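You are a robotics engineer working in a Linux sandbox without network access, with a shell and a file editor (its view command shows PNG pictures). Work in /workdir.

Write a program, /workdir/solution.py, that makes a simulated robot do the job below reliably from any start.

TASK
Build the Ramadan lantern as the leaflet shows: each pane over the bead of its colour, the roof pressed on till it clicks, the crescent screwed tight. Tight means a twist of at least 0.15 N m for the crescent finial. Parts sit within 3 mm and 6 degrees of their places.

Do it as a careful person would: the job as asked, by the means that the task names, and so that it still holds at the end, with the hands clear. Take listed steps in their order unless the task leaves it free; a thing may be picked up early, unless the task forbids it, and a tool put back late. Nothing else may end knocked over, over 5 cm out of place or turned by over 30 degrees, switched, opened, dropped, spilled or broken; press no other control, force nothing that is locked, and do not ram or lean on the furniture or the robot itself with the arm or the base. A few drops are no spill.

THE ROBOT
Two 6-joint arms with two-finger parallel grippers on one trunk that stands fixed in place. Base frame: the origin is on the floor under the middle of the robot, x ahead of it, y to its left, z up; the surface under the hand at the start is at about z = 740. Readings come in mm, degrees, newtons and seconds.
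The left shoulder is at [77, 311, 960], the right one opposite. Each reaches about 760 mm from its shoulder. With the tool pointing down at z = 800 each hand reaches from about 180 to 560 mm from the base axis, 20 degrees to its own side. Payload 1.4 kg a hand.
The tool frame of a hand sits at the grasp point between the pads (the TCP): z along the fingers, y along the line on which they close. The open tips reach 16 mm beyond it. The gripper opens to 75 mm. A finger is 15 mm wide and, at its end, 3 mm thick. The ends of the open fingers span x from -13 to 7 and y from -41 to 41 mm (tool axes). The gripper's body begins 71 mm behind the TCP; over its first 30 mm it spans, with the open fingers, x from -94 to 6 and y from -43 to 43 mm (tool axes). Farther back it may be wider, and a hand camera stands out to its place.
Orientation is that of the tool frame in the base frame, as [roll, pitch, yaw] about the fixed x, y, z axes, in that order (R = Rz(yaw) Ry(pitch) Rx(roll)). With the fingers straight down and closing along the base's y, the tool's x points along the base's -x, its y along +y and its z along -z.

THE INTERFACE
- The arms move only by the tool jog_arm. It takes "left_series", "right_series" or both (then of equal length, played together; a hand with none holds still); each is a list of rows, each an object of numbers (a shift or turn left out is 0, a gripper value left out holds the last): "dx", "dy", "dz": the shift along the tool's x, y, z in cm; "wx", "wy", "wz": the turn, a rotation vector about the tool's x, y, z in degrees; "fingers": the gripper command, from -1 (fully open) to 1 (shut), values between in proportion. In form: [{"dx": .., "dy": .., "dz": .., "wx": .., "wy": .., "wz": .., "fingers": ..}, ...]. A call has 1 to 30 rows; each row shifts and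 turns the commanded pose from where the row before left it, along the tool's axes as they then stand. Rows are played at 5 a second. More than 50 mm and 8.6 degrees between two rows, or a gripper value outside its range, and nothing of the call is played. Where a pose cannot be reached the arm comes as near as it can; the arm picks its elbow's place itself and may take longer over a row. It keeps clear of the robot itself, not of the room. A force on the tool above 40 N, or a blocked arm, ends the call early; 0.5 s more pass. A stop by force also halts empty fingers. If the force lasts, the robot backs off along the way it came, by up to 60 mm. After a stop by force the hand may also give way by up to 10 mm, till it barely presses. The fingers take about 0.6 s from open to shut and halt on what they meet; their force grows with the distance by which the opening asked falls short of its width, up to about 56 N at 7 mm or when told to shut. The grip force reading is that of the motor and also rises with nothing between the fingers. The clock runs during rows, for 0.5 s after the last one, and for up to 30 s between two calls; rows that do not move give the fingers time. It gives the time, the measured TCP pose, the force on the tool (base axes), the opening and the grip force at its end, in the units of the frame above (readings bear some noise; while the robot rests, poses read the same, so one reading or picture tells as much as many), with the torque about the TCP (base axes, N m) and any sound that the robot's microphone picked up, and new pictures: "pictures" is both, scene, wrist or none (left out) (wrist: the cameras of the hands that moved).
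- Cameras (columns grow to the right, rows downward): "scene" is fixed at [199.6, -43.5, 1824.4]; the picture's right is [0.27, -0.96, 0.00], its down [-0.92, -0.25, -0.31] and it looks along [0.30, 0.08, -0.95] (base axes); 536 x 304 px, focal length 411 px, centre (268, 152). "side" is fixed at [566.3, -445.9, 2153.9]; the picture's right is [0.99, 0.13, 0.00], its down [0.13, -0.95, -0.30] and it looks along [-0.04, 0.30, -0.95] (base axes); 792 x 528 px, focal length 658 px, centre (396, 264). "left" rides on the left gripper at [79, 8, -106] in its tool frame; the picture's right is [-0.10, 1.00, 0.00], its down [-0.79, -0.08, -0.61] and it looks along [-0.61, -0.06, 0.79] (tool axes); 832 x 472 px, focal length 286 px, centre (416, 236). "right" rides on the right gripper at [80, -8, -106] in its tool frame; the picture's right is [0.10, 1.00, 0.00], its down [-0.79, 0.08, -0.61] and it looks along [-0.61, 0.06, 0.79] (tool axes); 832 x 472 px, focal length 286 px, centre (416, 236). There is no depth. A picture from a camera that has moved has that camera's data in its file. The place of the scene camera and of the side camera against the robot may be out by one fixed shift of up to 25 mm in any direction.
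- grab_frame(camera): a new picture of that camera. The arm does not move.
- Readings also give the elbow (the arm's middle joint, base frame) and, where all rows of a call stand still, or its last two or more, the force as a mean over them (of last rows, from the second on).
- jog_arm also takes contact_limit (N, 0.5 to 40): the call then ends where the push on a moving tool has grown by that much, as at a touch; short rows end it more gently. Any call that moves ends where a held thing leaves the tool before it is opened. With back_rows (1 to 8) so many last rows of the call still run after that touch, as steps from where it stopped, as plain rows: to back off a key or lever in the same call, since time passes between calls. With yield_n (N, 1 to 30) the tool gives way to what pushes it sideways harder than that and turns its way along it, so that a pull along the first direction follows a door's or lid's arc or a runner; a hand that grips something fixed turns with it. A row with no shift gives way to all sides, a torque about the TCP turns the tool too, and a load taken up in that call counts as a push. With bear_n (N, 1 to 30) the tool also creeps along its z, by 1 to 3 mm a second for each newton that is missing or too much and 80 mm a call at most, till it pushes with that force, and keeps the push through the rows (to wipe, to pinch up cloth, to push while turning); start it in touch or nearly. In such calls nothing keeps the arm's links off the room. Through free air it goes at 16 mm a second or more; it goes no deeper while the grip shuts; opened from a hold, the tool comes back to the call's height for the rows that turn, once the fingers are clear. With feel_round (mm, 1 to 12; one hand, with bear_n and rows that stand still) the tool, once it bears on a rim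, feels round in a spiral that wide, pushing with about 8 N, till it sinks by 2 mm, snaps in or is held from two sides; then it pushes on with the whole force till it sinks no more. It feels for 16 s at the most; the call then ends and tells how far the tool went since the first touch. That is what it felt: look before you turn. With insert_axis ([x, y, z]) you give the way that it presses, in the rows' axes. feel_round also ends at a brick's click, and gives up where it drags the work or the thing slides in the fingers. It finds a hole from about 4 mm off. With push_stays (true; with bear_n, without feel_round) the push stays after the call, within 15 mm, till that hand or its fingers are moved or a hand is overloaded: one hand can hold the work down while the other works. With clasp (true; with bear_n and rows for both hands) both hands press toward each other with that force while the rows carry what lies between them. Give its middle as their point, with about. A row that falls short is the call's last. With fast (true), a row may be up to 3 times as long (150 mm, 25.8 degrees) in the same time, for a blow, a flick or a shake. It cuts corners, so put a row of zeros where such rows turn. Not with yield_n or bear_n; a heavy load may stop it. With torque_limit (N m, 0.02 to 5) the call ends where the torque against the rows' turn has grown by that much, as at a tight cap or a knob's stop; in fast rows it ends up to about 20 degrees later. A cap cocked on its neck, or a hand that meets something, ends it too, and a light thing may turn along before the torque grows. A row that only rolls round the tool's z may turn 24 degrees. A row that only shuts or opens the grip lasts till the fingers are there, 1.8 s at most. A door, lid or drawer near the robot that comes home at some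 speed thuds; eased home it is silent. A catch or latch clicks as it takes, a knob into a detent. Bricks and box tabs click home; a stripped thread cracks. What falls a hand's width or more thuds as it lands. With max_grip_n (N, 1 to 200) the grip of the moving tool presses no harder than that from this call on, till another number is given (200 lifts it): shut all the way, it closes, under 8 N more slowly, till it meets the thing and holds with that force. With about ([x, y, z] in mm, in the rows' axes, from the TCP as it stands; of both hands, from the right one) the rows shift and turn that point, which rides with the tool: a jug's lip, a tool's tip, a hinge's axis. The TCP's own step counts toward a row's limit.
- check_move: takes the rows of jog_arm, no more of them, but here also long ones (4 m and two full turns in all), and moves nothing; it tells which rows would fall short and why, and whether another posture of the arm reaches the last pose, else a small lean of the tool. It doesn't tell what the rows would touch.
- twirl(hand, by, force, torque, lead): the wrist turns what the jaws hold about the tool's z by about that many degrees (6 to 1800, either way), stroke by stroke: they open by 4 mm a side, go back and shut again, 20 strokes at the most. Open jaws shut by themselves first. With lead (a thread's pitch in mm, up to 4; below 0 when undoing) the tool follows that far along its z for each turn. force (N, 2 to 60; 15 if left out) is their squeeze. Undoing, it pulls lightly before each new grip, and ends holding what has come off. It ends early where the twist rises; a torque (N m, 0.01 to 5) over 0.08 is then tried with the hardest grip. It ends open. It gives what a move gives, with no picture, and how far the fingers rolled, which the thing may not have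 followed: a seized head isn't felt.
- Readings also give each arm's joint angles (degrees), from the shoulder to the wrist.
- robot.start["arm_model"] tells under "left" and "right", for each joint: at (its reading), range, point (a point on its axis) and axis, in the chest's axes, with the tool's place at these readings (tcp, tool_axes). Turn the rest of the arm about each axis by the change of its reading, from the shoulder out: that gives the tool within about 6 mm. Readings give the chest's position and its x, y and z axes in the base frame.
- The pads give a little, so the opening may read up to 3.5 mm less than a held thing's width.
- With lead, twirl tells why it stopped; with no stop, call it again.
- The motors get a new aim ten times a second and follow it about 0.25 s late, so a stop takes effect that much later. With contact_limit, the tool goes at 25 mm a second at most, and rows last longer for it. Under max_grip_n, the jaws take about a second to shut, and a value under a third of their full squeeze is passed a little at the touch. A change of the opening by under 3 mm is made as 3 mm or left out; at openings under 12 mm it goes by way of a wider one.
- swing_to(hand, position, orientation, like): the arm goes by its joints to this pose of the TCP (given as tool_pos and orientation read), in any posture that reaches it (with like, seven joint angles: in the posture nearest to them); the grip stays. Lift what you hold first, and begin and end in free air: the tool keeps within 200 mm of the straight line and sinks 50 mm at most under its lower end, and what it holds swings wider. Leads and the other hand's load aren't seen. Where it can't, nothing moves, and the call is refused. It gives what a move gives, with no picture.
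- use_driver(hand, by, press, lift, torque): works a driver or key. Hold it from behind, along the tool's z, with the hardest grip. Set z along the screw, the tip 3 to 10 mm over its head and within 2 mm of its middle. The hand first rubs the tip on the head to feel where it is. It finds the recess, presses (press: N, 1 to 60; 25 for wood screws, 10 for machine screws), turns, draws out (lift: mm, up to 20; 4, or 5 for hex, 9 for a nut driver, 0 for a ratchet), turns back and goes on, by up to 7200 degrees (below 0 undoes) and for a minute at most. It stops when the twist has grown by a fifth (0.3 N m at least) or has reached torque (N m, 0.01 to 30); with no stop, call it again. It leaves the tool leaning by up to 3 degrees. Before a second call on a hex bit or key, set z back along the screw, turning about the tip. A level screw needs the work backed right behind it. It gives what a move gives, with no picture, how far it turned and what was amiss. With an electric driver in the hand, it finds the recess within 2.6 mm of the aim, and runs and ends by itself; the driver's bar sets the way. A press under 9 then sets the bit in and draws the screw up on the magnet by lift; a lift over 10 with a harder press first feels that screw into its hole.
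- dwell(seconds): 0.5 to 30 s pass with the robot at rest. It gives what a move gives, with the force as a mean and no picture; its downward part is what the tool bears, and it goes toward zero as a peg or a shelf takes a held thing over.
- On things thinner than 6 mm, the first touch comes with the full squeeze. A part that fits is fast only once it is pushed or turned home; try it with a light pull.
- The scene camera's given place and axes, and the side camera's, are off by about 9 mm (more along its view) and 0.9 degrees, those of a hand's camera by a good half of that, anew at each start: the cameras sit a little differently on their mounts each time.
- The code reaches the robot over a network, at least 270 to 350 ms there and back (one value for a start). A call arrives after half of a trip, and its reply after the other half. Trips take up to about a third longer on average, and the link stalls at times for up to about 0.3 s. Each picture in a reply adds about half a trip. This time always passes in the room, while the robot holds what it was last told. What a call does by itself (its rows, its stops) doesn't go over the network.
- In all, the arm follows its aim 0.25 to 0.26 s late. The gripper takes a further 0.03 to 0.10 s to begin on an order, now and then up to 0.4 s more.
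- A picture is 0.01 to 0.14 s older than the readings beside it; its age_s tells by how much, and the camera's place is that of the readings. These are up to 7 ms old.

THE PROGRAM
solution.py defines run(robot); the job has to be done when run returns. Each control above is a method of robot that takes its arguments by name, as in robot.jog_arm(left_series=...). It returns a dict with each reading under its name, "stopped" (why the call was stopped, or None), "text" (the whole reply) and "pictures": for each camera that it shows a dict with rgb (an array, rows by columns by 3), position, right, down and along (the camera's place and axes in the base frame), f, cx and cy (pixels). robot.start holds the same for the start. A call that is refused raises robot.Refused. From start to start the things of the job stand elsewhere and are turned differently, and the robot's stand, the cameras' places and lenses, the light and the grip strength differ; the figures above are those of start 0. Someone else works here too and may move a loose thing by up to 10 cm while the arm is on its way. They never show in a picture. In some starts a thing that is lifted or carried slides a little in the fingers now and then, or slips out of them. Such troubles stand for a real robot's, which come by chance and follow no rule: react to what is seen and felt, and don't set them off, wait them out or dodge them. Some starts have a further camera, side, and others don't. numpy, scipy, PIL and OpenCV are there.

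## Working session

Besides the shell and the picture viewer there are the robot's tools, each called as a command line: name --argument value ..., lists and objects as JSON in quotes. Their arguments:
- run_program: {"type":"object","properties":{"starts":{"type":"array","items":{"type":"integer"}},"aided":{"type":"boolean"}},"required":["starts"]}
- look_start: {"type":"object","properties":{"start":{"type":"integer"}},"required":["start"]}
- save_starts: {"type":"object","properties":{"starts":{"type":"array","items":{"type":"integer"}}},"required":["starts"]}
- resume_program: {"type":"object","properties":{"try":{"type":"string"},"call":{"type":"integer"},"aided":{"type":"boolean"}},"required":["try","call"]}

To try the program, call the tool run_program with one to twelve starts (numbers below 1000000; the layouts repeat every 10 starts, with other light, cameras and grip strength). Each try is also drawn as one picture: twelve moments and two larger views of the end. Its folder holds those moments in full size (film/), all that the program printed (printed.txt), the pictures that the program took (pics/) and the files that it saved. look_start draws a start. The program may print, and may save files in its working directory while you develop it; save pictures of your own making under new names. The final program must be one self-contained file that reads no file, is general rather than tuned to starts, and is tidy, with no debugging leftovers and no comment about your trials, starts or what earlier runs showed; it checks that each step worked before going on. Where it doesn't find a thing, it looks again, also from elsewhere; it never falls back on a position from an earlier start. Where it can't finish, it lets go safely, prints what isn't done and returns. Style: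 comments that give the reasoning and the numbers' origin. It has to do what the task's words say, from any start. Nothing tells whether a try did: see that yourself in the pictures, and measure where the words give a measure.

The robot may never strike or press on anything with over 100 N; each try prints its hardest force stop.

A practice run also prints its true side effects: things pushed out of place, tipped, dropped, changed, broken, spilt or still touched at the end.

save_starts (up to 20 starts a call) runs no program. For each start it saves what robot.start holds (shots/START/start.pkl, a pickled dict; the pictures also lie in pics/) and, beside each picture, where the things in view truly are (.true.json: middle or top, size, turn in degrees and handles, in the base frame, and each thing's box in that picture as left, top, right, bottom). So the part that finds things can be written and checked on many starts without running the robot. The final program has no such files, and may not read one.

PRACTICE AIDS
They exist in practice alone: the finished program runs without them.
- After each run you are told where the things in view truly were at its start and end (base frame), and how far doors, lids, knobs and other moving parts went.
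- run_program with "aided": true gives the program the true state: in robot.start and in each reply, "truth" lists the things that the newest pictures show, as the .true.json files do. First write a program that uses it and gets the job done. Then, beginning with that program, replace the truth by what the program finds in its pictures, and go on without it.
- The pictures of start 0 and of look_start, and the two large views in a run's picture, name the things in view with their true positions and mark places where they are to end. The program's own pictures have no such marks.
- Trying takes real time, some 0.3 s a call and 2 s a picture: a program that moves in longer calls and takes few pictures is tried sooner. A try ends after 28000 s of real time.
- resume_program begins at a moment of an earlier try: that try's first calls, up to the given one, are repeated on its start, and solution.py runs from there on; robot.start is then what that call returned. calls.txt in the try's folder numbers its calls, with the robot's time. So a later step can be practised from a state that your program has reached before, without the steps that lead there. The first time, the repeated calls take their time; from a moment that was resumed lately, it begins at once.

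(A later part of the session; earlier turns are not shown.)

```bash
cd /workdir/dev; cat src/a_geometry.py src/b_shapes.py
```

```text
"""Builds the Ramadan lantern in the leaflet's order: candle, panes, roof, dome, crescent.

The arms are soft and their readings are some degrees off, while the fits are a millimetre or two.
So every part is measured by fitting its edges to a wrist picture, both where it lies and again in
the fingers, and is then moved against the lantern as that same picture shows it.

Lengths are in mm, angles in degrees, forces in N. A pose is a 4 x 4 matrix in the base frame.
"""
import contextlib
import copy
import itertools
import math
from collections import namedtuple
from dataclasses import dataclass

import cv2
import numpy as np
from scipy.optimize import least_squares
from scipy.spatial import ConvexHull

TABLE = 740.0  # the top's height, from the task
UP, ZERO = np.array([0.0, 0.0, 1.0]), np.zeros(3)


class Failed(Exception):
    """A try did not work; another one may."""


class Lost(Exception):
    """A step cannot be done."""


# ---------------------------------------------------------------- geometry

def norm(v):
    return float(np.linalg.norm(v))


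def unit(v):
    return np.asarray(v, float) / norm(v)


def clamp(cosine):
    return min(1.0, max(-1.0, cosine))


def shift(*p):
    T = np.eye(4)
    T[:len(p), 3] = p
    return T


def turn(*rotation_vector):
    T = np.eye(4)
    T[:3, :3] = cv2.Rodrigues(np.radians(np.array(rotation_vector, float)))[0]
    return T


def rx(a):
    return turn(a, 0, 0)


def ry(a):
    return turn(0, a, 0)


def rz(a):
    return turn(0, 0, a)


def axes(x, y, z, origin):
    T = np.eye(4)
    T[:3] = np.transpose([x, y, z, origin])
    return T


def inverse(T):
    return axes(*T[:3, :3], -T[:3, :3].T @ T[:3, 3])


def apply(T, points):
    return np.asarray(points, float) @ T[:3, :3].T + T[:3, 3]


def step(x):
    """The pose for a shift and a rotation vector; the inverse of amounts()."""
    return shift(*x[:3]) @ turn(*x[3:])


def amounts(T):
    return np.r_[T[:3, 3], np.degrees(cv2.Rodrigues(T[:3, :3].copy())[0].ravel())]


def heading(v):
    return math.degrees(math.atan2(v[1], v[0]))


def angle(a, b):
    return math.degrees(math.acos(clamp(unit(a) @ unit(b))))


def wrap(a, period=360):
    return (a + period / 2) % period - period / 2


def about(point, T):
    """The turn T made about a point."""
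    return shift(*point) @ T @ shift(*-np.asarray(point))


# ---------------------------------------------------------------- shapes

GLASS = ('red', 'green', 'blue')  # in the leaflet's order
PAINTS = (*GLASS, 'brass', 'copper', 'wax')


class Shape:
    """A rigid thing: points along its edges, spots of known colour, and the convex solids that can hide them."""

    def __init__(self, name, height, fading=0.2):
        self.name = name
        self.fading = fading  # the share of its edges that each pixel of blur wipes out
        self.middle = np.array([0, 0, height / 2])
        self.marks = np.zeros((0, 5, 3))
        self.limbs = np.zeros((0, 7))  # radius, height, slope and tone of a turned surface
        self.spots = np.zeros((0, 4))  # a point on the surface and its place in PAINTS
        self.solids = []

    def mark(self, point, direction, facing=(ZERO, ZERO), tone=ZERO):
        """An edge point. It shows only from the side of both facing normals.

        tone, where it is known, is how the colour changes across the edge toward its right-hand side.
        """
        self.marks = np.r_[self.marks, [[point, unit(direction), tone, *facing]]]

    def line(self, a, b, count, T=np.eye(4)):
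        a, b = apply(T, [a, b])
        for f in (np.arange(count) + 0.5) / count:
            self.mark(a + f * (b - a), b - a)

    def circle(self, radius, z, count, T=np.eye(4)):
        for a in np.arange(count) * 360 / count:
            self.mark(apply(T @ rz(a), [radius, 0, z]), (T @ rz(a))[:3, 1])

    def plate_edge(self, point, outward, half, tone=ZERO):
        """A point on the outline of a plate in the x-z plane: its near corner, or the far one where the wall shows."""
        for face in (np.array([0, 1.0, 0]), np.array([0, -1.0, 0])):
            for wall in (1, -1):
                self.mark(point - wall * half * face, np.cross(outward, face), (face, wall * outward), tone)

    def paint(self, name, points, around=1):
        """Spots of one colour, repeated so many times round the axis."""
        for a in np.arange(around) * 360 / around:
            self.spots = np.r_[self.spots, np.c_[apply(rz(a), points), [PAINTS.index(name)] * len(points)]]

    def solid(self, corners, T=np.eye(4)):
        planes = ConvexHull(apply(T, corners)).equations
        self.solids.append(planes[np.unique(planes.round(3), axis=0, return_index=True)[1]])

    def box(self, xs, ys, zs):
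        self.solid([(x, y, z) for x in xs for y in ys for z in zs])

    def turned(self, profile, count, tone=ZERO):
        """A convex body of revolution from (radius, height) pairs; its outline depends on the eye."""
        for a, b in zip(np.array(profile, float), np.array(profile[1:], float)):
            along = [[*(a + f * (b - a)), *unit(b - a), *tone] for f in (np.arange(count) + 0.5) / count]
            self.limbs = np.r_[self.limbs, along]
        self.solid([apply(rz(a), [r, 0, z]) for a in range(0, 360, 20) for r, z in profile])

    def joined(self, other, T, edges):
        """This shape with another one fixed to it at T; a turned surface has to stand on the axis."""
        s = copy.copy(self)
        s.solids = self.solids + [planes @ inverse(T) for planes in other.solids]
        s.spots = np.r_[self.spots, np.c_[apply(T, other.spots[:, :3]), other.spots[:, 3]]]
        if edges:
            marks = other.marks.copy()
            marks[:, 0], marks[:, [1, 3, 4]] = apply(T, marks[:, 0]), marks[:, [1, 3, 4]] @ T[:3, :3].T
            s.marks, s.limbs = np.r_[s.marks, marks], np.r_[s.limbs, other.limbs + [0, T[2, 3], 0, 0, 0, 0, 0]]
        return s

    def points(self):
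        """Points along all edges, and on the axis of the turned surfaces."""
        return np.r_[self.marks[:, 0], np.outer(self.limbs[:, 1], UP)]

    def gaps(self, points):
        """About how far each point lies outside the solids."""
        return np.min([(points @ planes[:, :3].T + planes[:, 3]).max(1) for planes in self.solids], axis=0)

    def edges(self, eye):
        """Point, direction and tone of each edge point that faces an eye given in the thing's own axes."""
        facing = np.einsum('nkj,nj->nk', self.marks[:, 3:], eye - self.marks[:, 0]).min(1) >= 0
        found = [self.marks[facing, :3]]
        r, z, dr, dz = self.limbs.T[:4]
        grazing = (r + dr / dz * (eye[2] - z)) / max(norm(eye[:2]), 1e-6)
        r, z, dr, dz, tone, grazing = (v[abs(grazing) < 1] for v in (r, z, dr, dz, self.limbs[:, 4:], grazing))
        for side in (1, -1):
            a = math.atan2(eye[1], eye[0]) + side * np.arccos(grazing)
            c, s = np.cos(a), np.sin(a)
            found.append(np.c_[r * c, r * s, z, dr * c, dr * s, dz, -side * tone].reshape(-1, 3, 3))
        return np.concatenate(found)

    def hides(self, eye, points, grow):
        """Which points lie behind the solids, these being grown by so much."""
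        hidden = np.zeros(len(points), bool)
        for planes in self.solids:
            rate = (points - eye) @ planes[:, :3].T + 1e-9
            cross = (grow - planes[:, :3] @ eye - planes[:, 3]) / rate
            enter = np.where(rate < 0, cross, 0).max(1)
            hidden |= enter < np.minimum(np.where(rate > 0, cross, 1).min(1), 1)
        return hidden


# All sizes below were measured on the parts. Each part's origin is the middle of its underside.
# The six faces of the frame and of the roof look along y, turned by multiples of 60 degrees.
HEX = math.tan(math.pi / 6)  # half a side for each mm of apothem
FLOOR, POST_TOP, PANE_APOTHEM = 24.0, 128.0, 52.0
PANE_HEIGHT, CANDLE_HEIGHT, DOME_HEIGHT = 102.0, 86.0, 42.0
ROOF_STEP, STUD_TIP = 61.3, 112.0
# Heights in the lantern. The crescent's nut drops 8 onto the stud and is then screwed down by 6.
ROOF_SEAT, DOME_SEAT, FINIAL_START, FINIAL_SEAT, NUT_GRIP = 120.0, 176.0, 224.0, 218.0, 237.0
# Changes of colour in View.tones (brightness, redness, yellowness): onto brass, onto wax, and from brass onto glass.
BRASS_TONE, WAX_TONE = unit([0, 0.25, 1]), unit([1, 0, -0.5])
GLASS_TONES = {'red': unit([0, 1, -0.3]), 'green': unit([0, -1, -0.2]), 'blue': unit([0, -0.1, -1])}


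def frame_shape():
    s = Shape('frame', POST_TOP, fading=0.42)  # the edges of a post lie close together
    s.solid([apply(rz(60 * k), [a * HEX, a, z]) for k in range(6) for a, z in ((75, 0), (75, 6), (60, FLOOR))])
    for k in range(6):
        face = rz(60 * k)
        for a, z, count in ((75, 0, 14), (75, 6, 14), (60, FLOOR, 10)):
            s.line([-a * HEX, a, z], [a * HEX, a, z], count, face)
        s.line([75 * HEX, 75, 6], [60 * HEX, 60, FLOOR], 4, face)
        s.line([57 * HEX, 57, FLOOR], [57 * HEX, 57, POST_TOP], 14, face)
        for side in (1, -1):
            # A post holds a pane between two lips, whose tops slope inward to lead it in.
            for back, groove in ((57, 54.5), (47, 49.5)):
                lip = ((back, FLOOR), (back, POST_TOP), (0.8 * back + 0.2 * groove, POST_TOP),
                       (groove, POST_TOP - 6), (groove, FLOOR))
                s.solid([(side * x, a, z) for a, z in lip for x in (21, a * HEX)], face)
                s.line([side * 21, back, FLOOR], [side * 21, back, POST_TOP], 14, face)
                s.line([side * 21, back, POST_TOP], [side * back * HEX, back, POST_TOP], 4, face)
            s.solid([(side * x, a, z) for a in (49.5, 54.5) for x, z in
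                     ((26.5, FLOOR), (26.5, POST_TOP - 6), (a * HEX, FLOOR), (a * HEX, POST_TOP))], face)
    s.turned([(14.3, FLOOR), (14.3, 46)], 4)
    for radius, z in ((14.3, FLOOR), (14.3, 46), (12.4, 46)):
        s.circle(radius, z, 16)
    s.paint('brass', [(-22, 68, 15), (22, 68, 15), (0, 32, FLOOR), (25, 57, 60), (-25, 57, 100)], 6)
    return s


def bead(colour):
    """The bead on the frame's slope under the first face."""
    s = Shape(colour + ' bead', 0)
    s.paint(colour, [(x, 74 + y, 19 - y) for x in (-2, 2) for y in (-1.5, 1.5)])
    return s


def roof_shape():
    s = Shape('roof', STUD_TIP)
    s.solid([apply(rz(60 * k), [a * HEX, a, z]) for k in range(6) for a, z in ((61, 0), (61, 10.7), (23.2, 38.7))])
    for k in range(6):
        face = rz(60 * k)
        for z in (0, 10.7):
            s.line([-61 * HEX, 61, z], [61 * HEX, 61, z], 16, face)
        s.line([61 * HEX, 61, 0], [61 * HEX, 61, 10.7], 2, face)
        s.line([61 * HEX, 61, 10.7], [23.2 * HEX, 23.2, 38.7], 12, face)
        for a, z, row in ((50.7, 18.5, (-14, 0, 14)), (41.8, 25.1, (-7, 7)), (33.8, 31.1, (0,))):
            for x in row:
                s.circle(1.7, 0, 4, face @ shift(x, a, z) @ rx(-36.5))
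    for radius, low, high in ((23.1, 38.7, 56), (19, 56, ROOF_STEP)):
        s.turned([(radius, low), (radius, high)], 4)
        s.circle(radius, high, 24)
    s.turned([(2.4, ROOF_STEP), (2.4, STUD_TIP - 1)], 14)
    s.paint('brass', [(-22, 56, 15), (22, 56, 15), (0, 28, 36), (0, 23.1, 48)], 6)
    return s


def dome_shape():
    s = Shape('dome', DOME_HEIGHT)
    s.turned([(23.8, 0), (26.9, 5), (27.7, 13), (28, 20.4), (24.2, 28), (17.6, 35), (8.8, DOME_HEIGHT)], 4)
    for radius, z, count in ((23.8, 0, 36), (28, 20.4, 40), (3.5, DOME_HEIGHT, 14)):
        s.circle(radius, z, count)
    s.paint('copper', [(27.7, 0, 12), (24.2, 0, 28), (14, 0, 38)], 10)
    return s


def finial_shape():
    s = Shape('finial', 54)
    s.turned([(12.2, 0), (12.2, 15)], 8)
    s.turned([(12.2, 15), (6.7, 20)], 3)
    s.turned([(6.7, 20), (2.9, 25)], 3)
    s.circle(12.2, 0, 28)
    s.circle(12.2, 15, 28)
    # The crescent is a plate in the x-z plane, bounded by an outer and an inner arc.
    for radius, z, reach, outward in ((16, 39.6, 130, 1), (12.15, 44.3, 100, -1)):
        for a in np.radians(np.linspace(-reach, reach, 22)):
            ray = np.array([math.sin(a), 0, -math.cos(a)])
            s.plate_edge(radius * ray + z * UP, outward * ray, 1.6)
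    s.paint('brass', [(12.2, 0, 4), (12.2, 0, 11), (8, 0, 19)], 6)
    s.paint('brass', [(0, 0, 28), (6, 0, 29), (11, 0, 33)], 2)
    return s


def pane_shape(colour, hidden=0.0):
    """A pane, 1 thick, in its brass rim, 3.5 wide and 3 thick; hidden is how much of its foot a rack covers."""
    s = Shape(colour + ' pane', PANE_HEIGHT)
    borders = [(np.array([x, 0, z]), unit([x, 0, 0])) for x in (-26, 26) for z in np.linspace(hidden + 6, 96, 18)]
    for z, outward in ((PANE_HEIGHT, UP), (0, -UP))[:1 if hidden else 2]:
        borders += [(np.array([x, 0, z]), outward) for x in np.linspace(-20, 20, 14)]
    for point, outward in borders:
        s.plate_edge(point, outward, 1.5, BRASS_TONE)
        for face in (np.array([0, 1.0, 0]), np.array([0, -1.0, 0])):
            for wall, depth in ((1, 1.5), (-1, 0.5)):  # the glass ends at the rim's corner, or at the foot of its wall
                s.mark(point - 3.5 * outward + depth * face, np.cross(outward, face), (face, wall * outward),
                       GLASS_TONES[colour])
    s.box((-26, 26), (-0.5, 0.5), (0, PANE_HEIGHT))
    s.paint(colour, [(x, 1, z) for x in (-17, 0, 17) for z in np.linspace(hidden + 10, 93, 5)], 2)
    return s


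def candle_shape(hidden=0.0):
    s = Shape('candle', CANDLE_HEIGHT)
    s.turned([(10, hidden), (10, CANDLE_HEIGHT - 2)], 24, WAX_TONE)
    s.circle(10, CANDLE_HEIGHT - 2, 16)
    s.circle(7.6, CANDLE_HEIGHT, 24)
    s.paint('wax', [(10, 0, z) for z in np.linspace(hidden + 8, 78, 5)], 6)
    if not hidden:
        s.circle(10, 0, 24)
    return s


def wick_shape():
    s = Shape('wick', CANDLE_HEIGHT)
    s.turned([(0.8, CANDLE_HEIGHT + 1), (0.8, CANDLE_HEIGHT + 6)], 12)
    s.solids = candle_shape().solids
    return s


def hand_shape(width):
    """The fingers' outlines as the hand's own camera sees them, and what of the hand blocks its view."""
    s = Shape('hand', 0)
    outline = ((-37.3, 0, -30), (-7.6, 0, 14.2), (5.6, 0, 15), (5.6, 2.7, 15), (8.1, 5.9, -14.8), (9.8, 18.7, -50))
    for side in (1, -1):
        finger = np.diag([1.0, side, 1, 1]) @ shift(0, width / 2)
        for a, b, count in zip(outline, outline[1:], (14, 4, 2, 10, 12)):
            s.line(a, b, count, finger)
        s.solid([*outline, (-7.6, 2.7, 14.2), (-64, 0, -70), (11, 0, -70), (11, 22, -70)], finger)
    s.box((-94, 12), (-60, 60), (-170, -64))
    return s


def body_shape():
    """What stands behind the fingers: the gripper's body as the task gives it, the wrist, and the camera on its rod."""
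    s = Shape('body', 0)
    s.box((-94, 8), (-45, 45), (-101, -71))
    s.box((-80, -10), (-35, 35), (-220, -101))
    s.box((-10, 80), (-14, 14), (-135, -105))
    s.box((66, 104), (-24, 24), (-135, -92))
    s.line([-94, 0, -71], [104, 0, -106], 12)
    return s


BODY = body_shape()
FRAME, ROOF, DOME, FINIAL = frame_shape(), roof_shape(), dome_shape(), finial_shape()
CANDLE, HELD_UP_CANDLE, WICK = candle_shape(), candle_shape(20), wick_shape()
PANES = {colour: pane_shape(colour) for colour in GLASS}
RACKED_PANES = {colour: pane_shape(colour, 20) for colour in GLASS}
```

```bash
cd /workdir/dev; cat src/c_vision.py
```

```text
# ---------------------------------------------------------------- vision

# score: the share of the expected edges that are there, 0 to 1; count: how many edge points were in view;
# info: the inverse covariance of the pose, for steps in the thing's own axes.
Fit = namedtuple('Fit', 'pose score count info')
NO_FIT = Fit(None, 0.0, 0, None)
FAR_EDGE = 690  # beyond this x the arms take nothing, and the leaflet's drawings and the groceries begin


def best_fit(fits):
    return max(fits, key=lambda fit: fit.score, default=NO_FIT)


def colour_cast(rgb):
    """How much too red and too yellow a wrist picture is. The gripper, dark at its foot, serves as a grey card."""
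    height, width, _ = rgb.shape
    patch = np.log(cv2.blur(rgb[height * 7 // 10:, width * 3 // 8:width * 5 // 8].astype(np.float32), (5, 5)) + 4)
    r, g, b = np.median(patch[patch.sum(2) <= np.median(patch.sum(2))], axis=0)
    # It reads 0.07 and 0.24 under the room's lamps; brighter things take on four fifths of a change in that.
    return 0.8 * (r - g - 0.07), 0.8 * ((r + g) / 2 - b - 0.24)


def blur_of(rgb):
    """A picture's blur in pixels, from how much further smoothing flattens its strongest edges.

    An edge's slope goes as 1 / sqrt(blur ** 2 + smoothing ** 2).
    """
    grey = np.log(rgb.astype(np.float32).mean(2) + 18)
    fine, coarse = (np.hypot(*np.gradient(cv2.GaussianBlur(grey, (0, 0), smoothing))) for smoothing in (0.5, 2))
    edges = (coarse >= np.percentile(coarse, 97)) & (fine >= 0.9 * cv2.dilate(fine, np.ones((3, 3))))
    ratio = np.clip(np.median(fine[edges] / (coarse[edges] + 1e-9)) ** 2, 2, 16)
    return math.sqrt((2 ** 2 - 0.5 ** 2 * ratio) / (ratio - 1))


class View:
    """One wrist picture, with the camera's pose and the things known to stand in the way."""

    def __init__(self, picture, camera, cast=(0, 0)):
        self.rgb = picture['rgb']
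        self.f = picture['f']
        self.centre = np.array([picture['cx'], picture['cy']]) - 0.5
        self.camera = camera
        self.blockers = []  # (shape, pose)
        self.maps = {}
        self.blur = np.clip(blur_of(self.rgb) - 0.62, 0, 0.7)  # the scores are meant for a usual lens, with 0.62
        # Logarithms make an edge as strong in shadow as in light; the offset keeps dark grain down.
        # Brass on wood differs more in hue than in brightness, so two colour channels join in.
        r, g, b = np.moveaxis(np.log(cv2.GaussianBlur(self.rgb.astype(np.float32), (0, 0), 0.6) + 18), 2, 0)
        self.tones = np.dstack([(r + g + b) / 3, 1.4 * (r - g), 1.2 * ((r + g) / 2 - b)])
        # Ratios of the channels hardly change with the light. The bounds lie midway between the materials;
        # wood, at up to 0.5 in redness and 0.45 of its yellowness, falls between brass and copper.
        # Glass lets its ground shine through: over wood, green turns olive and blue turns mauve.
        r, g, b = np.moveaxis(np.log(cv2.GaussianBlur(self.rgb.astype(np.float32), (0, 0), 1.0) + 4), 2, 0)
        red, yellow = r - g - cast[0], (r + g) / 2 - b - cast[1]
        self.paints = np.array([(red > 0.6) & (red > 0.75 * yellow),
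                                (red < np.clip(0.35 * yellow - 0.33, -0.33, -0.08)) & (yellow > -0.3),
                                (yellow < np.clip(red - 0.22, -0.3, 0.1)) & (red < 0.6),
                                (yellow > 0.85) & (red > -0.1) & (red < 0.37 * yellow),
                                (red > 0.57) & (red > 0.42 * yellow) & (red < 0.75 * yellow),
                                (abs(red - 0.08) < 0.15) & (abs(yellow - 0.25) < 0.35) & (g > 3.7)])

    def pixels(self, local):
        return local[..., :2] / local[..., 2:] * self.f + self.centre

    def shows(self, points):
        """Which base-frame points are in the picture with nothing known in front of them."""
        local = apply(inverse(self.camera), points)
        u = self.pixels(local)
        shown = (local[:, 2] > 15) & (u > 2).all(1) & (u < np.array(self.rgb.shape[1::-1]) - 3).all(1)
        for shape, T in self.blockers:
            back = inverse(T)
            shown[shown] = ~shape.hides(apply(back, self.camera[:3, 3]), apply(back, points[shown]), 1.0)
        return shown

    def edges(self, shape, T, solid=True):
        """The visible edge points of a shape at pose T: own coordinates, pixels, pixel normals and tones."""
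        seen = inverse(self.camera) @ T
        eye = inverse(seen)[:3, 3]
        marks = shape.edges(eye)
        marks = marks[self.shows(apply(T, marks[:, 0]))]
        if solid:
            marks = marks[~shape.hides(eye, marks[:, 0], -0.25)]
        return (marks[:, 0], *self.project(seen, marks), marks[:, 2])

    def project(self, seen, marks):
        u = self.pixels(apply(seen, marks[:, 0]))
        run = self.pixels(apply(seen, marks[:, 0] + 0.1 * marks[:, 1])) - u
        return u, np.c_[-run[:, 1], run[:, 0]] / (np.linalg.norm(run, axis=1)[:, None] + 1e-9)

    def colours(self, shape, T):
        """For each spot of a shape that is in view: whether the picture has its colour there."""
        spots = shape.spots[self.shows(apply(T, shape.spots[:, :3]))]
        seen = inverse(self.camera) @ T
        spots = spots[~shape.hides(inverse(seen)[:3, 3], spots[:, :3], -0.25)]
        column, row = np.rint(self.pixels(apply(seen, spots[:, :3]))).astype(int).T
        return self.paints[spots[:, 3].astype(int), row, column]

    def share(self, shape, T):
        matches = self.colours(shape, T)
        return matches.sum() / max(len(matches), 4)

    def blank(self, shape, T):
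        """Takes the colours of a known thing out of the picture, so that none of it passes for another thing."""
        local = apply(inverse(self.camera) @ T, shape.points())
        outline = self.pixels(local[local[:, 2] > 30]).astype(np.int32)
        if len(outline):
            covered = cv2.fillConvexPoly(np.zeros(self.rgb.shape[:2], np.uint8), cv2.convexHull(outline), 1)
            self.paints[:, cv2.dilate(covered, np.ones((5, 5))) > 0] = False
        self.blockers.append((shape, T))

    def clutter(self, spot, radius):
        """The share of a round patch that is hidden or differs in hue from the table, which fills most of the view."""
        radii = np.r_[np.linspace(8, radius, 6), np.linspace(100, 260, 6)]
        points = np.array([apply(shift(*spot) @ rz(a), [r, 0, 0]) for r in radii for a in range(0, 360, 15)])
        shown = self.shows(points)
        inner = shown[:len(points) // 2]
        if inner.mean() < 0.5:
            return 1.0
        column, row = np.rint(self.pixels(apply(inverse(self.camera), points[shown]))).astype(int).T
        hues = self.tones[row, column, 1:]
        strange = np.linalg.norm(hues - np.median(hues, axis=0), axis=1) > 0.3
        return float(strange[:inner.sum()].mean() + 0.1 * (1 - inner.mean()))

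    def peaks(self, u, normals, tones, reach):
        """The four strongest edges along each normal: offsets in pixels and strengths from 0 to 1."""
        offsets = np.arange(-reach - 1, reach + 1.01, 0.5)
        across = u[:, None] + offsets[:, None] * normals[:, None]
        profile = 0
        for along in (-1.5, 0, 1.5):
            at = (across + along * normals[:, None, ::-1] * [1, -1]).astype(np.float32)
            profile = profile + cv2.remap(self.tones, at, None, cv2.INTER_CUBIC, borderMode=cv2.BORDER_REPLICATE) / 3
        change = profile[:, 2:] - profile[:, :-2]
        slope = np.where(tones.any(1)[:, None], np.einsum('nkj,nj->nk', change, tones), np.linalg.norm(change, axis=2))
        before, here, after = slope[:, :-2], slope[:, 1:-1], slope[:, 2:]
        tops = np.where((here > before) & (here >= after) & (here > 0), here, 0)
        best = np.argsort(-tops, 1)[:, :4]
        tops, before, here, after = (np.take_along_axis(v, best, 1) for v in (tops, before, here, after))
        between = 0.25 * (before - after) / np.minimum(before - 2 * here + after, -1e-6)
        return offsets[2:-2][best] + between, tops ** 2 / (tops ** 2 + 0.07 ** 2)  # grain stays under 0.07

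    def fit(self, shape, guess, spread=4.0, doubt=(10, 10, 10, 4, 4, 4), solid=True, pivot=np.eye(4)):
        """Pulls a shape onto the picture's edges, first from spread pixels away, then from ever nearer.

        doubt is how far the guess may be out, as a step in the axes of a pivot that is fixed to the thing.
        """
        scaled = np.array([amounts(inverse(pivot) @ step(x / 10) @ pivot) * 10 / doubt for x in np.eye(6)])
        T, prior = guess, scaled @ scaled.T
        for sigma in np.geomspace(spread, 0.9, 2 + int(2.2 * math.log(spread))):
            points, u, normals, tones = self.edges(shape, T, solid)
            if len(points) < 12:
                return NO_FIT
            offsets, strengths = self.peaks(u, normals, tones, max(3, round(2.5 * sigma)))
            for _ in range(4):
                seen = inverse(self.camera) @ T
                local = apply(seen, points)
                gaps = offsets - ((self.pixels(local) - u) * normals).sum(1)[:, None]
                pull = strengths * np.exp(-0.5 * (gaps / sigma) ** 2)
                total = pull.sum(1)
                error, weight = (pull * gaps).sum(1) / (total + 1e-9), total / (total + 0.2)
                rate = np.c_[normals, -(normals * local[:, :2]).sum(1) / local[:, 2]]
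                rate = rate * (self.f / local[:, 2:]) @ seen[:3, :3]
                # Neighbouring points err together, so each counts for a quarter.
                jacobian = np.c_[rate, np.radians(np.cross(points, rate))] / (2 * sigma)
                info = jacobian.T @ (jacobian * weight[:, None])
                drive = jacobian.T @ (weight * error) / (2 * sigma) - prior @ amounts(inverse(guess) @ T)
                T = T @ step(np.linalg.solve(info + prior, drive))
        score = np.minimum(pull.max(1) / 0.8, 1).mean() / (1 - shape.fading * self.blur)
        return Fit(T, float(score), len(points), info)

    def refit(self, shape, guess, doubt, good, tries):
        """Fits from the guess and, unless that is good, from poses scattered within the doubt about its middle."""
        best, dice = self.fit(shape, guess, 4, doubt), np.random.default_rng(0)
        for _ in range(tries):
            if best.score > good:
                break
            start = guess @ about(shape.middle, step(dice.normal(0, 0.6, 6) * doubt))
            best = best_fit([best, self.fit(shape, start, 8, doubt)])
        return best

    def edge_map(self, tone):
        """For 16 directions and at half size: how much more a pixel lies near such an edge than its surroundings."""
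        if tone not in self.maps:
            smooth = cv2.GaussianBlur(self.tones, (0, 0), 0.8)
            gx, gy = (cv2.Sobel(smooth, cv2.CV_32F, *order) / 8 for order in ((1, 0), (0, 1)))
            maps = []
            for a in np.arange(16) * math.pi / 8:
                across, along = gx * math.cos(a) + gy * math.sin(a), gy * math.cos(a) - gx * math.sin(a)
                if any(tone):
                    slope = across @ np.float32(tone) - abs(along @ np.float32(tone))
                else:
                    slope = np.linalg.norm(across, axis=2) - np.linalg.norm(along, axis=2)
                slope = np.maximum(slope, 0) ** 2
                near = cv2.dilate(slope / (slope + 0.05 ** 2), np.ones((3, 3)))[::2, ::2]
                near = cv2.GaussianBlur(near, (0, 0), 0.8) - 0.8 * cv2.blur(near, (15, 15))
                maps.append(np.pad(near[1:-1, 1:-1], 1))
            self.maps[tone] = np.array(maps)
        return self.maps[tone]

    def search(self, shape, stances, around, radius, keep=8):
        """Likely poses of a shape: each stance (a pose with its middle over the origin) is slid over the table.

        Its outline is worked out once for each 60 mm square that has its colour, then only shifted in the picture.
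        """
        back, found = inverse(self.camera), []
        slides = np.mgrid[-30:30:2.5, -30:30:2.5].reshape(2, -1).T
        squares = 60.0 * np.arange(-round(radius / 60), round(radius / 60) + 1)
        paint = np.pad(self.paints[int(shape.spots[0, 3]), 2:-2, 2:-2], 2)[::2, ::2]

        def gather(maps, layers, u, moves):
            at = np.rint(u / 2).astype(np.int32)
            column, row = (np.clip(at[:, k, None] + moves[:, k], 0, maps.shape[-1 - k] - 1) for k in (0, 1))
            return maps.ravel()[(layers * maps.shape[-2] + row) * maps.shape[-1] + column].sum(0)

        for x, y in (np.add(around, (x, y)) for x in squares for y in squares if math.hypot(x, y) < radius + 42):
            middle = apply(shift(x, y) @ stances[0], shape.middle)
            local = apply(back, middle + np.c_[slides, np.zeros(len(slides))])
            if local[:, 2].min() < 40:
                continue
            moves = np.rint((self.pixels(local) - self.pixels(apply(back, middle))) / 2).astype(np.int32)
            free = None
            for stance in stances:
                seen = back @ shift(x, y) @ stance
                eye, spots = inverse(seen)[:3, 3], shape.spots[shape.spots[:, 3] == shape.spots[0, 3], :3]
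                spots = spots[~shape.hides(eye, spots, -0.25)]
                painted = gather(paint, 0, self.pixels(apply(seen, spots)), moves) / max(len(spots), 4)
                if painted.max() < 0.35:
                    continue
                if free is None:
                    free = self.shows(apply(self.camera, local)) & (apply(self.camera, local)[:, 0] < FAR_EDGE)
                if not free.any():
                    break
                marks = shape.edges(eye)
                marks = marks[::1 + len(marks) // 200]
                marks = marks[~shape.hides(eye, marks[:, 0], -0.25)]
                u, normals = self.project(seen, marks)
                bins = np.rint(np.arctan2(normals[:, 1], normals[:, 0]) * 8 / math.pi).astype(np.int32)[:, None] % 16
                total = 0
                for tone in set(map(tuple, marks[:, 2])):
                    some = (marks[:, 2] == tone).all(1)
                    total = total + gather(self.edge_map(tone), bins[some], u[some], moves)
                total = free * (total / max(len(marks), 30) + 0.1) * np.minimum(painted, 0.7)
                found.append((total.max(), shift(*slides[total.argmax()] + (x, y)) @ stance))
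        return [T for _, T in sorted(found, key=lambda entry: -entry[0])[:keep]]
```

```bash
cd /workdir/dev; cat src/d_arm.py
```

```text
# ---------------------------------------------------------------- one arm

# Link sizes from robot.start["arm_model"]: the shoulder stands 20 off the first axis, the forearm is
# bent by 13.76 degrees, and the TCP lies 44.5 beside the last axis.
SHOULDER_OUT, UPPER_ARM, FOREARM, FOREARM_BEND, WRIST, HAND, TCP_ASIDE = 20, 264, 252.2, 13.76, 74, 166.1, 44.5
JOINT_MIDDLES, JOINT_SPANS = np.array([0, 30, 0, 0, 0, 0]), np.array([120, 88, 165, 88, 88, 118])
# Friction leaves each joint about this far behind its command (degrees, command less reading at rest).
FRICTION = np.array([0.22, 0.52, 0.46, 0.33, 0.28, 0.26])
STIFFNESS = np.array([80, 80, 80, 10, 10, 10])  # N m per radian, from the force and the lag when pressing
WRIST_POINT = np.array([-TCP_ASIDE, 0, -HAND])
OPEN = 75.0
# The corners of the gripper's body, from the task, and of the camera's housing.
BULK = np.array([*itertools.product((-94, -44, 6), (-43, 0, 43), (-71, -101)),
                 *apply(shift(80, 0, -106) @ ry(-37.6), list(itertools.product((-24, 24), (-32, 0, 32), (-30, 4))))])


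PAD = np.array([(-7, 0, 15), (5, 0, 15), (0, 0, 8), (0, 0, 0)])  # points between the pads, from the tips to the TCP


def fingers(width):
    """Points on both fingers: first the eight corners of their tips, then some along their slanting edges."""
    outline = [(6, 0, 16), (-8, 0, 16), (6, 3, 16), (-8, 3, 16)]
    for z in range(-8, -60, -10):
        outline += [(0.66 * z - 18, 4, z), (9, 3, z), (9, 3 - 0.3 * z, z)]
    return np.array([(x, side * (y + width / 2), z) for x, y, z in outline for side in (1, -1)])


def off_stand(T):
    """How far the hand at T is ahead of the bound at which check_move begins to warn of the robot's body."""
    x, _, z = apply(T, BULK).T
    return (x + np.maximum(z - 900, 0)).min() - 150


class Arm:
    """Moves one hand by its true pose.

    Joints here are heading, shoulder, elbow, wrist pitch, wrist yaw and roll, with the same signs for both arms.
    """

    def __init__(self, robot, side):
        self.robot, self.side = robot, side
        self.left = 1 if side == 'left' else -1
        self.base = np.array([60.6, 300.0 * self.left, 960.0])
        right, along = unit([-0.0975 * self.left, 0.995, 0]), unit([-0.609, -0.0597 * self.left, 0.791])
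        self.mount = axes(right, np.cross(along, right), along, [79.5, 8 * self.left, -106.5])
        self.errors = np.zeros(9)                   # see flex()
        self.lag = np.array([-FRICTION, FRICTION])  # command less reading after a turn backward, and forward
        self.sightings, self.casts = [], []
        self.part = None                            # what it holds
        self.gripped = self.held = None             # that part's pose in the tool's axes: as expected, and as last seen
        self.hold_score = 1.0                       # how well the expected one has fitted
        self.load_seen = True                       # whether the last picture showed it
        self.heard = ''
        self.read(robot.start)
        self.aim = self.reading

    # -- kinematics

    def pose_of(self, q):
        T = shift(*self.base) @ rz(q[0]) @ shift(SHOULDER_OUT) @ ry(q[1]) @ shift(0, 0, UPPER_ARM)
        T = T @ ry(q[2] - FOREARM_BEND) @ shift(0, 0, FOREARM) @ ry(q[3] + FOREARM_BEND) @ shift(0, 0, WRIST)
        return T @ rx(-q[4]) @ rz(q[5]) @ shift(TCP_ASIDE, 0, HAND)

    def joints_of(self, T):
        """The joints for a tool pose, and by how much the arm could stretch farther."""
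        wrist = apply(T, WRIST_POINT) - self.base
        local = rz(-heading(wrist)) @ T
        yaw = math.degrees(math.asin(clamp(local[1, 2])))
        pitch = math.atan2(local[0, 2], local[2, 2]) % (2 * math.pi)
        out = math.hypot(*wrist[:2]) - SHOULDER_OUT - WRIST * math.sin(pitch)
        up = wrist[2] - WRIST * math.cos(pitch)
        bend = math.acos(clamp((out ** 2 + up ** 2 - UPPER_ARM ** 2 - FOREARM ** 2) / (2 * UPPER_ARM * FOREARM)))
        lean = math.atan2(out, up) - math.atan2(FOREARM * math.sin(bend), UPPER_ARM + FOREARM * math.cos(bend))
        shoulder, elbow, pitch = math.degrees(lean), math.degrees(bend) + FOREARM_BEND, math.degrees(pitch)
        roll = heading((rx(yaw) @ ry(-pitch) @ local)[:, 0])
        q = np.array([heading(wrist), shoulder, elbow, pitch - shoulder - elbow, yaw, roll])
        return q, UPPER_ARM + FOREARM - math.hypot(out, up)

    def flex(self, q, errors):
        """True less read joints: an offset each, and a give that grows with gravity's lever."""
        upper, fore, hand = np.sin(np.radians([q[1], q[1] + q[2] - FOREARM_BEND, q[1] + q[2] + q[3]]))
        levers = np.array([0.6 * upper + 0.45 * fore + 0.15 * hand, 0.75 * fore + 0.25 * hand, hand])
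        return errors[:6] + np.array([0, *errors[6:] * (levers - 0.6), 0, 0])

    def true_pose(self, q, errors=None):
        return self.pose_of(q + self.flex(q, self.errors if errors is None else errors))

    def joints_for(self, T):
        """What the joints read when the tool truly stands at T."""
        q = self.joints_of(T)[0]
        return q - self.flex(q - self.flex(q, self.errors), self.errors)

    def room(self, T):
        """What is left at a true pose to the nearest limit: mm of stretch, degrees of a joint or mm to the stand."""
        q, stretch = self.joints_of(T)
        return min(stretch - 4, (JOINT_SPANS - abs(q - self.flex(q, self.errors) - JOINT_MIDDLES)).min(), off_stand(T))

    def ease(self, T):
        """How well a pose suits the arm; below zero it is out of reach."""
        room = self.room(T)
        return room if room < 2 else min(room, 20) * (1 - abs(self.joints_of(T)[0][4:]).sum() / 500)

    def jacobian(self, point, q):
        """How a point given in the tool's axes moves, in mm for a degree of each joint."""
        return np.transpose([apply(self.true_pose(q + half), point) - apply(self.true_pose(q - half), point)
                             for half in np.eye(6) / 2])

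    def big_joints(self, point, offset, q):
        """The step of the three big joints that moves a point of the tool by an offset."""
        rates = self.jacobian(point, q)[:, :3]
        return np.r_[np.linalg.solve(rates.T @ rates + np.eye(3), rates.T @ offset), 0, 0, 0]

    def nearest(self, T):
        """The joint readings for a true pose. Where a joint cannot go that far, the TCP still keeps its place."""
        q, low, high = self.joints_for(T), JOINT_MIDDLES - JOINT_SPANS - 1.0, JOINT_MIDDLES + JOINT_SPANS + 1.0
        low[2] = FOREARM_BEND + 12  # short of the stretched elbow, where the arm's own solver falters
        if (np.clip(q, low, high) != q).any():
            for _ in range(5):
                q = np.clip(q, low, high)
                q += self.big_joints(ZERO, (T - self.true_pose(q))[:3, 3], q)
        return np.clip(q, low, high)

    @property
    def tool(self):
        return self.true_pose(self.q)

    @property
    def command(self):
        return self.joints_of(self.aim)[0]

    # -- talking to the robot

    def read(self, reply):
        roll, pitch, yaw = reply[self.side + '_orientation']
        self.reply = reply
        self.reading = shift(*reply[self.side + '_tool_pos']) @ rz(yaw) @ ry(pitch) @ rx(roll)
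        self.q = self.joints_of(self.reading)[0]  # finer than the joint readings, which are rounded
        self.width = reply[self.side + '_width']
        self.heard += ' '.join(line for line in reply['text'].splitlines() if 'heard' in line)

    def regain_aim(self):
        """Rows are steps from the commanded pose, so after a mishap that is set anew to where the hand rests."""
        place, turned, joints = (self.reply[self.side + key] for key in ('_tool_pos', '_orientation', '_joint angles'))
        with contextlib.suppress(self.robot.Refused):
            self.read(self.robot.swing_to(hand=self.side, position=place, orientation=turned, like=joints))

    def play(self, commands, width=None, **options):
        """Sends joint commands as rows, 30 to a call. Returns whether a limit given in the options ended them."""
        for first in range(0, len(commands), 30):
            rows, aim = [], self.aim
            for pose in map(self.pose_of, commands[first:first + 30]):
                x = amounts(inverse(aim) @ pose) / [10, 10, 10, 1, 1, 1]
                rows.append(dict(zip(('dx', 'dy', 'dz', 'wx', 'wy', 'wz'), map(float, x))))
                aim = pose
            if width is not None:
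                rows[0]['fingers'] = 1 - 2 * float(width) / OPEN
            sent = {name: value for name, value in options.items() if first + 30 >= len(commands) or name != 'pictures'}
            try:
                self.read(self.robot.jog_arm(**{self.side + '_series': rows}, **sent))
            except self.robot.Refused as refusal:
                raise Failed(str(refusal)) from refusal
            self.aim = aim
            trouble = self.reply['stopped'] or ('out of reach' in self.reply['text'] and 'the arm fell short')
            if trouble:
                self.aim = self.reading
                if 'amount asked' in trouble:
                    return True
                self.regain_aim()
                raise Failed(trouble)
            if self.part and self.width < self.part.width - 8:
                raise Failed('it slipped out of the fingers')
        return False

    def bridge(self, command, least=1):
        """Rows from the present command to this one; a row takes 50 mm and 8.6 degrees at most."""
        x = amounts(inverse(self.aim) @ self.pose_of(command))
        return list(np.linspace(self.command, command, 1 + least + int(max(norm(x[:3]) / 40, norm(x[3:]) / 7)))[1:])

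    def follow(self, path, pace=1.0, **options):
        """Runs through a fine list of joint readings, leading each joint by its lag."""
        path = np.array([self.q, *path])
        poses = [self.pose_of(q) for q in path]
        moves = np.array([amounts(inverse(a) @ b) for a, b in zip(poses, poses[1:])])
        # A row is filled to about three quarters; the rest is left for the lead.
        cost = np.maximum(np.linalg.norm(moves[:, :3], axis=1) / 34, np.linalg.norm(moves[:, 3:], axis=1) / 6.5)
        along = np.r_[0, np.cumsum(cost / pace + 1e-6)]
        # Slower rows at both ends keep the soft arm from swinging.
        speeds = np.r_[0.45, np.ones(max(0, math.ceil(along[-1] - 0.75))), 0.3]
        times = np.r_[0, np.cumsum(speeds)] / speeds.sum() * along[-1]
        rows = np.array([np.interp(times, along, joint) for joint in path.T]).T
        lead, commands, aim = np.clip(self.command - self.q, *self.lag), [], self.aim
        for before, after in zip(rows, rows[1:]):
            lead = np.where(abs(after - before) > 0.02, np.where(after > before, *self.lag[::-1]), lead)
            commands += self.bridge(after + lead)
            self.aim = self.pose_of(commands[-1])
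        self.aim = aim
        stopped = self.play(commands + commands[-1:] * ('pictures' in options), **options)
        # A picture is older than its readings, so the arm has to be at rest; nearly stretched, it creeps for a second.
        if 'pictures' in options and (self.q[2] < 45 or abs(self.command - self.q).max() > 1.3):
            self.play([self.command] * 2, pictures='wrist')
        if not stopped and pace > 0.35:  # slower moves may end in touch; the others tell how far gravity drags
            missed = np.where(np.ptp(path, axis=0) > 1.5, path[-1] - self.q, 0)
            self.lag += 0.3 * np.clip(missed, -0.6, 0.6)
        return stopped

    def go(self, *targets, **options):
        """Straight lines through true tool poses; the wrist turns by its joints, so it never winds up."""
        path, q, points = [], self.q, self.points()
        for target in targets:
            if self.room(target) < -1:
                raise Failed('a pose is out of reach')
            start, end = self.true_pose(q), self.joints_for(target)
            lows = [apply(T, points)[:, 2].min() for T in (start, target)]
            for f in np.linspace(0, 1, 13)[1:-1]:
                T = self.true_pose(q + f * (end - q))
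                T[:3, 3] = (start + f * (target - start))[:3, 3]
                # As the hand turns, none of its corners may dip or swing toward the stand.
                T[2, 3] += max(0, np.interp(f, (0, 1), lows) - apply(T, points)[:, 2].min())
                T[0, 3] += max(0, -1 - off_stand(T))
                path.append(self.nearest(T))
            path.append(end)
            q = end
        return self.follow(path, **options)

    def hold(self, **options):
        self.play([self.command], **options)

    def nudge(self, point, offset):
        """Moves a point of the tool a few mm by the three big joints alone, as the wrist's float in their friction.

        The step counts from the readings, so against something firm it builds up little force.
        """
        move = self.big_joints(point, offset, self.q)
        turning, way = abs(move) > 0.05, (move > 0).astype(int)
        aim = self.q + move
        self.play(self.bridge(np.where(turning, aim + self.lag[way, range(6)], self.command), 2))
        self.lag[way, range(6)] += np.where(turning, 0.45 * np.clip(aim - self.q, -0.5, 0.5), 0)
        self.lag = self.lag.mean(0) + np.outer([-1, 1], np.clip((self.lag[1] - self.lag[0]) / 2, 0.08, 0.9))

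    def settle(self, point, target, within=0.7):
        """Brings a point of the tool onto a target in free air; its height matters less."""
        for _ in range(6):
            error = target - apply(self.tool, point)
            error[2] -= np.clip(error[2], -1, 1)
            if norm(error) < within:
                return
            self.nudge(point, error)

    def sink(self, point, target):
        """Lowers a point of the tool in steps, steering it over the target. Returns how far above that it ends."""
        lag, gaps = self.lag.copy(), []
        for _ in range(16):
            error = target - apply(self.tool, point)
            gaps.append(-error[2])
            if gaps[-1] < 0.8 or (len(gaps) > 3 and gaps[-4] - gaps[-1] < 1.2):
                break
            self.nudge(point, np.clip(error - 0.5 * UP, [-2, -2, -3], 2))
        self.lag = lag  # what was learnt in touch does not hold in free air
        return gaps[-1]

    def press(self, point, force):
        """Builds up a force at a point of the tool by commanding each joint as far ahead as its spring needs."""
        torque = np.degrees(self.jacobian(point, self.q)).T @ force / 1000
        self.play(self.bridge(self.q + self.lag.mean(0) + np.degrees(torque / STIFFNESS), 3))

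    def let_go(self, width):
        self.part = None
        self.hold(width=width)

    def still_holds(self):
        """Gives the fingers time to shut. If the part is gone they open again, as they may have caught it by a stud."""
        self.read(self.robot.dwell(seconds=1.5))
        if self.width < self.part.width - 8:
            self.let_go(self.part.opening)
        return bool(self.part)

    def points(self):
        """Points all round the hand and its load, in the tool's axes."""
        load = apply(self.held, self.part.shape.marks[::4, 0]) if self.part else ZERO[None]
        return np.r_[BULK, fingers(OPEN), load]

    # -- the hand's camera

    def view(self):
        """The newest picture from where the hand stands, taking one if the last reply had none."""
        if self.side not in (self.reply.get('pictures') or {}):
            self.reply['pictures'] = self.robot.grab_frame(camera=self.side)['pictures']
        picture = self.reply['pictures'][self.side]
        self.casts.append(colour_cast(picture['rgb']))
        view = View(picture, self.tool @ self.mount, np.median(self.casts, axis=0))
        view.blockers.append((hand_shape(self.width), self.tool))
        return view

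    def find_camera(self):
        """The camera sits up to a centimetre off its given place; the fingers in its picture tell where."""
        for width in (50, 30, None):
            view, hand = self.view(), hand_shape(self.width)
            view.blockers = []
            starts = [shift(x, y, z) for x in (-4, 4) for y in (-5, 0, 5) for z in (-5, 5)]
            fit = best_fit(view.fit(hand, self.tool @ s, 8, (6, 6, 6, 0.4, 0.4, 0.4), solid=False) for s in starts)
            if fit.score > 0.7:
                self.mount = inverse(fit.pose) @ view.camera
                return
            self.hold(width=width)
        print(f'The {self.side} fingers do not show clearly; going by the given place of their camera.')

    def calibrate(self, seen, info, group):
        """Refits the joints' errors with one more sighting of the frame, which stands level on the table.

        seen is its pose against the camera; sightings of one group show it at the same place.
        """
        noise = np.linalg.inv(info + 1e-6 * np.eye(6)) + np.diag([1, 1, 1, 0.06, 0.06, 0.06])
        self.sightings.append((self.q, self.mount @ seen, np.linalg.cholesky(np.linalg.inv(noise)).T, group))
        places = {g: self.true_pose(q) @ T for q, T, _, g in self.sightings}

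        def misfit(x):
            out = [x[:9] / [0.5, 2, 2, 2.5, 2.5, 2.5, 1.5, 1.5, 1.5]]  # the task gives 2 to 6 degrees in all
            for q, T, weight, g in self.sightings:
                dx, dy, yaw = x[9:].reshape(-1, 3)[list(places).index(g)]
                level = shift(places[g][0, 3] + dx, places[g][1, 3] + dy, TABLE) @ rz(heading(places[g][:, 0]) + yaw)
                out.append(weight @ amounts(inverse(level) @ self.true_pose(q, x[:9]) @ T))
            return np.concatenate(out)

        self.errors = least_squares(misfit, np.r_[self.errors, np.zeros(3 * len(places))], loss='soft_l1',
                                    f_scale=2, ftol=1e-3).x[:9]
```

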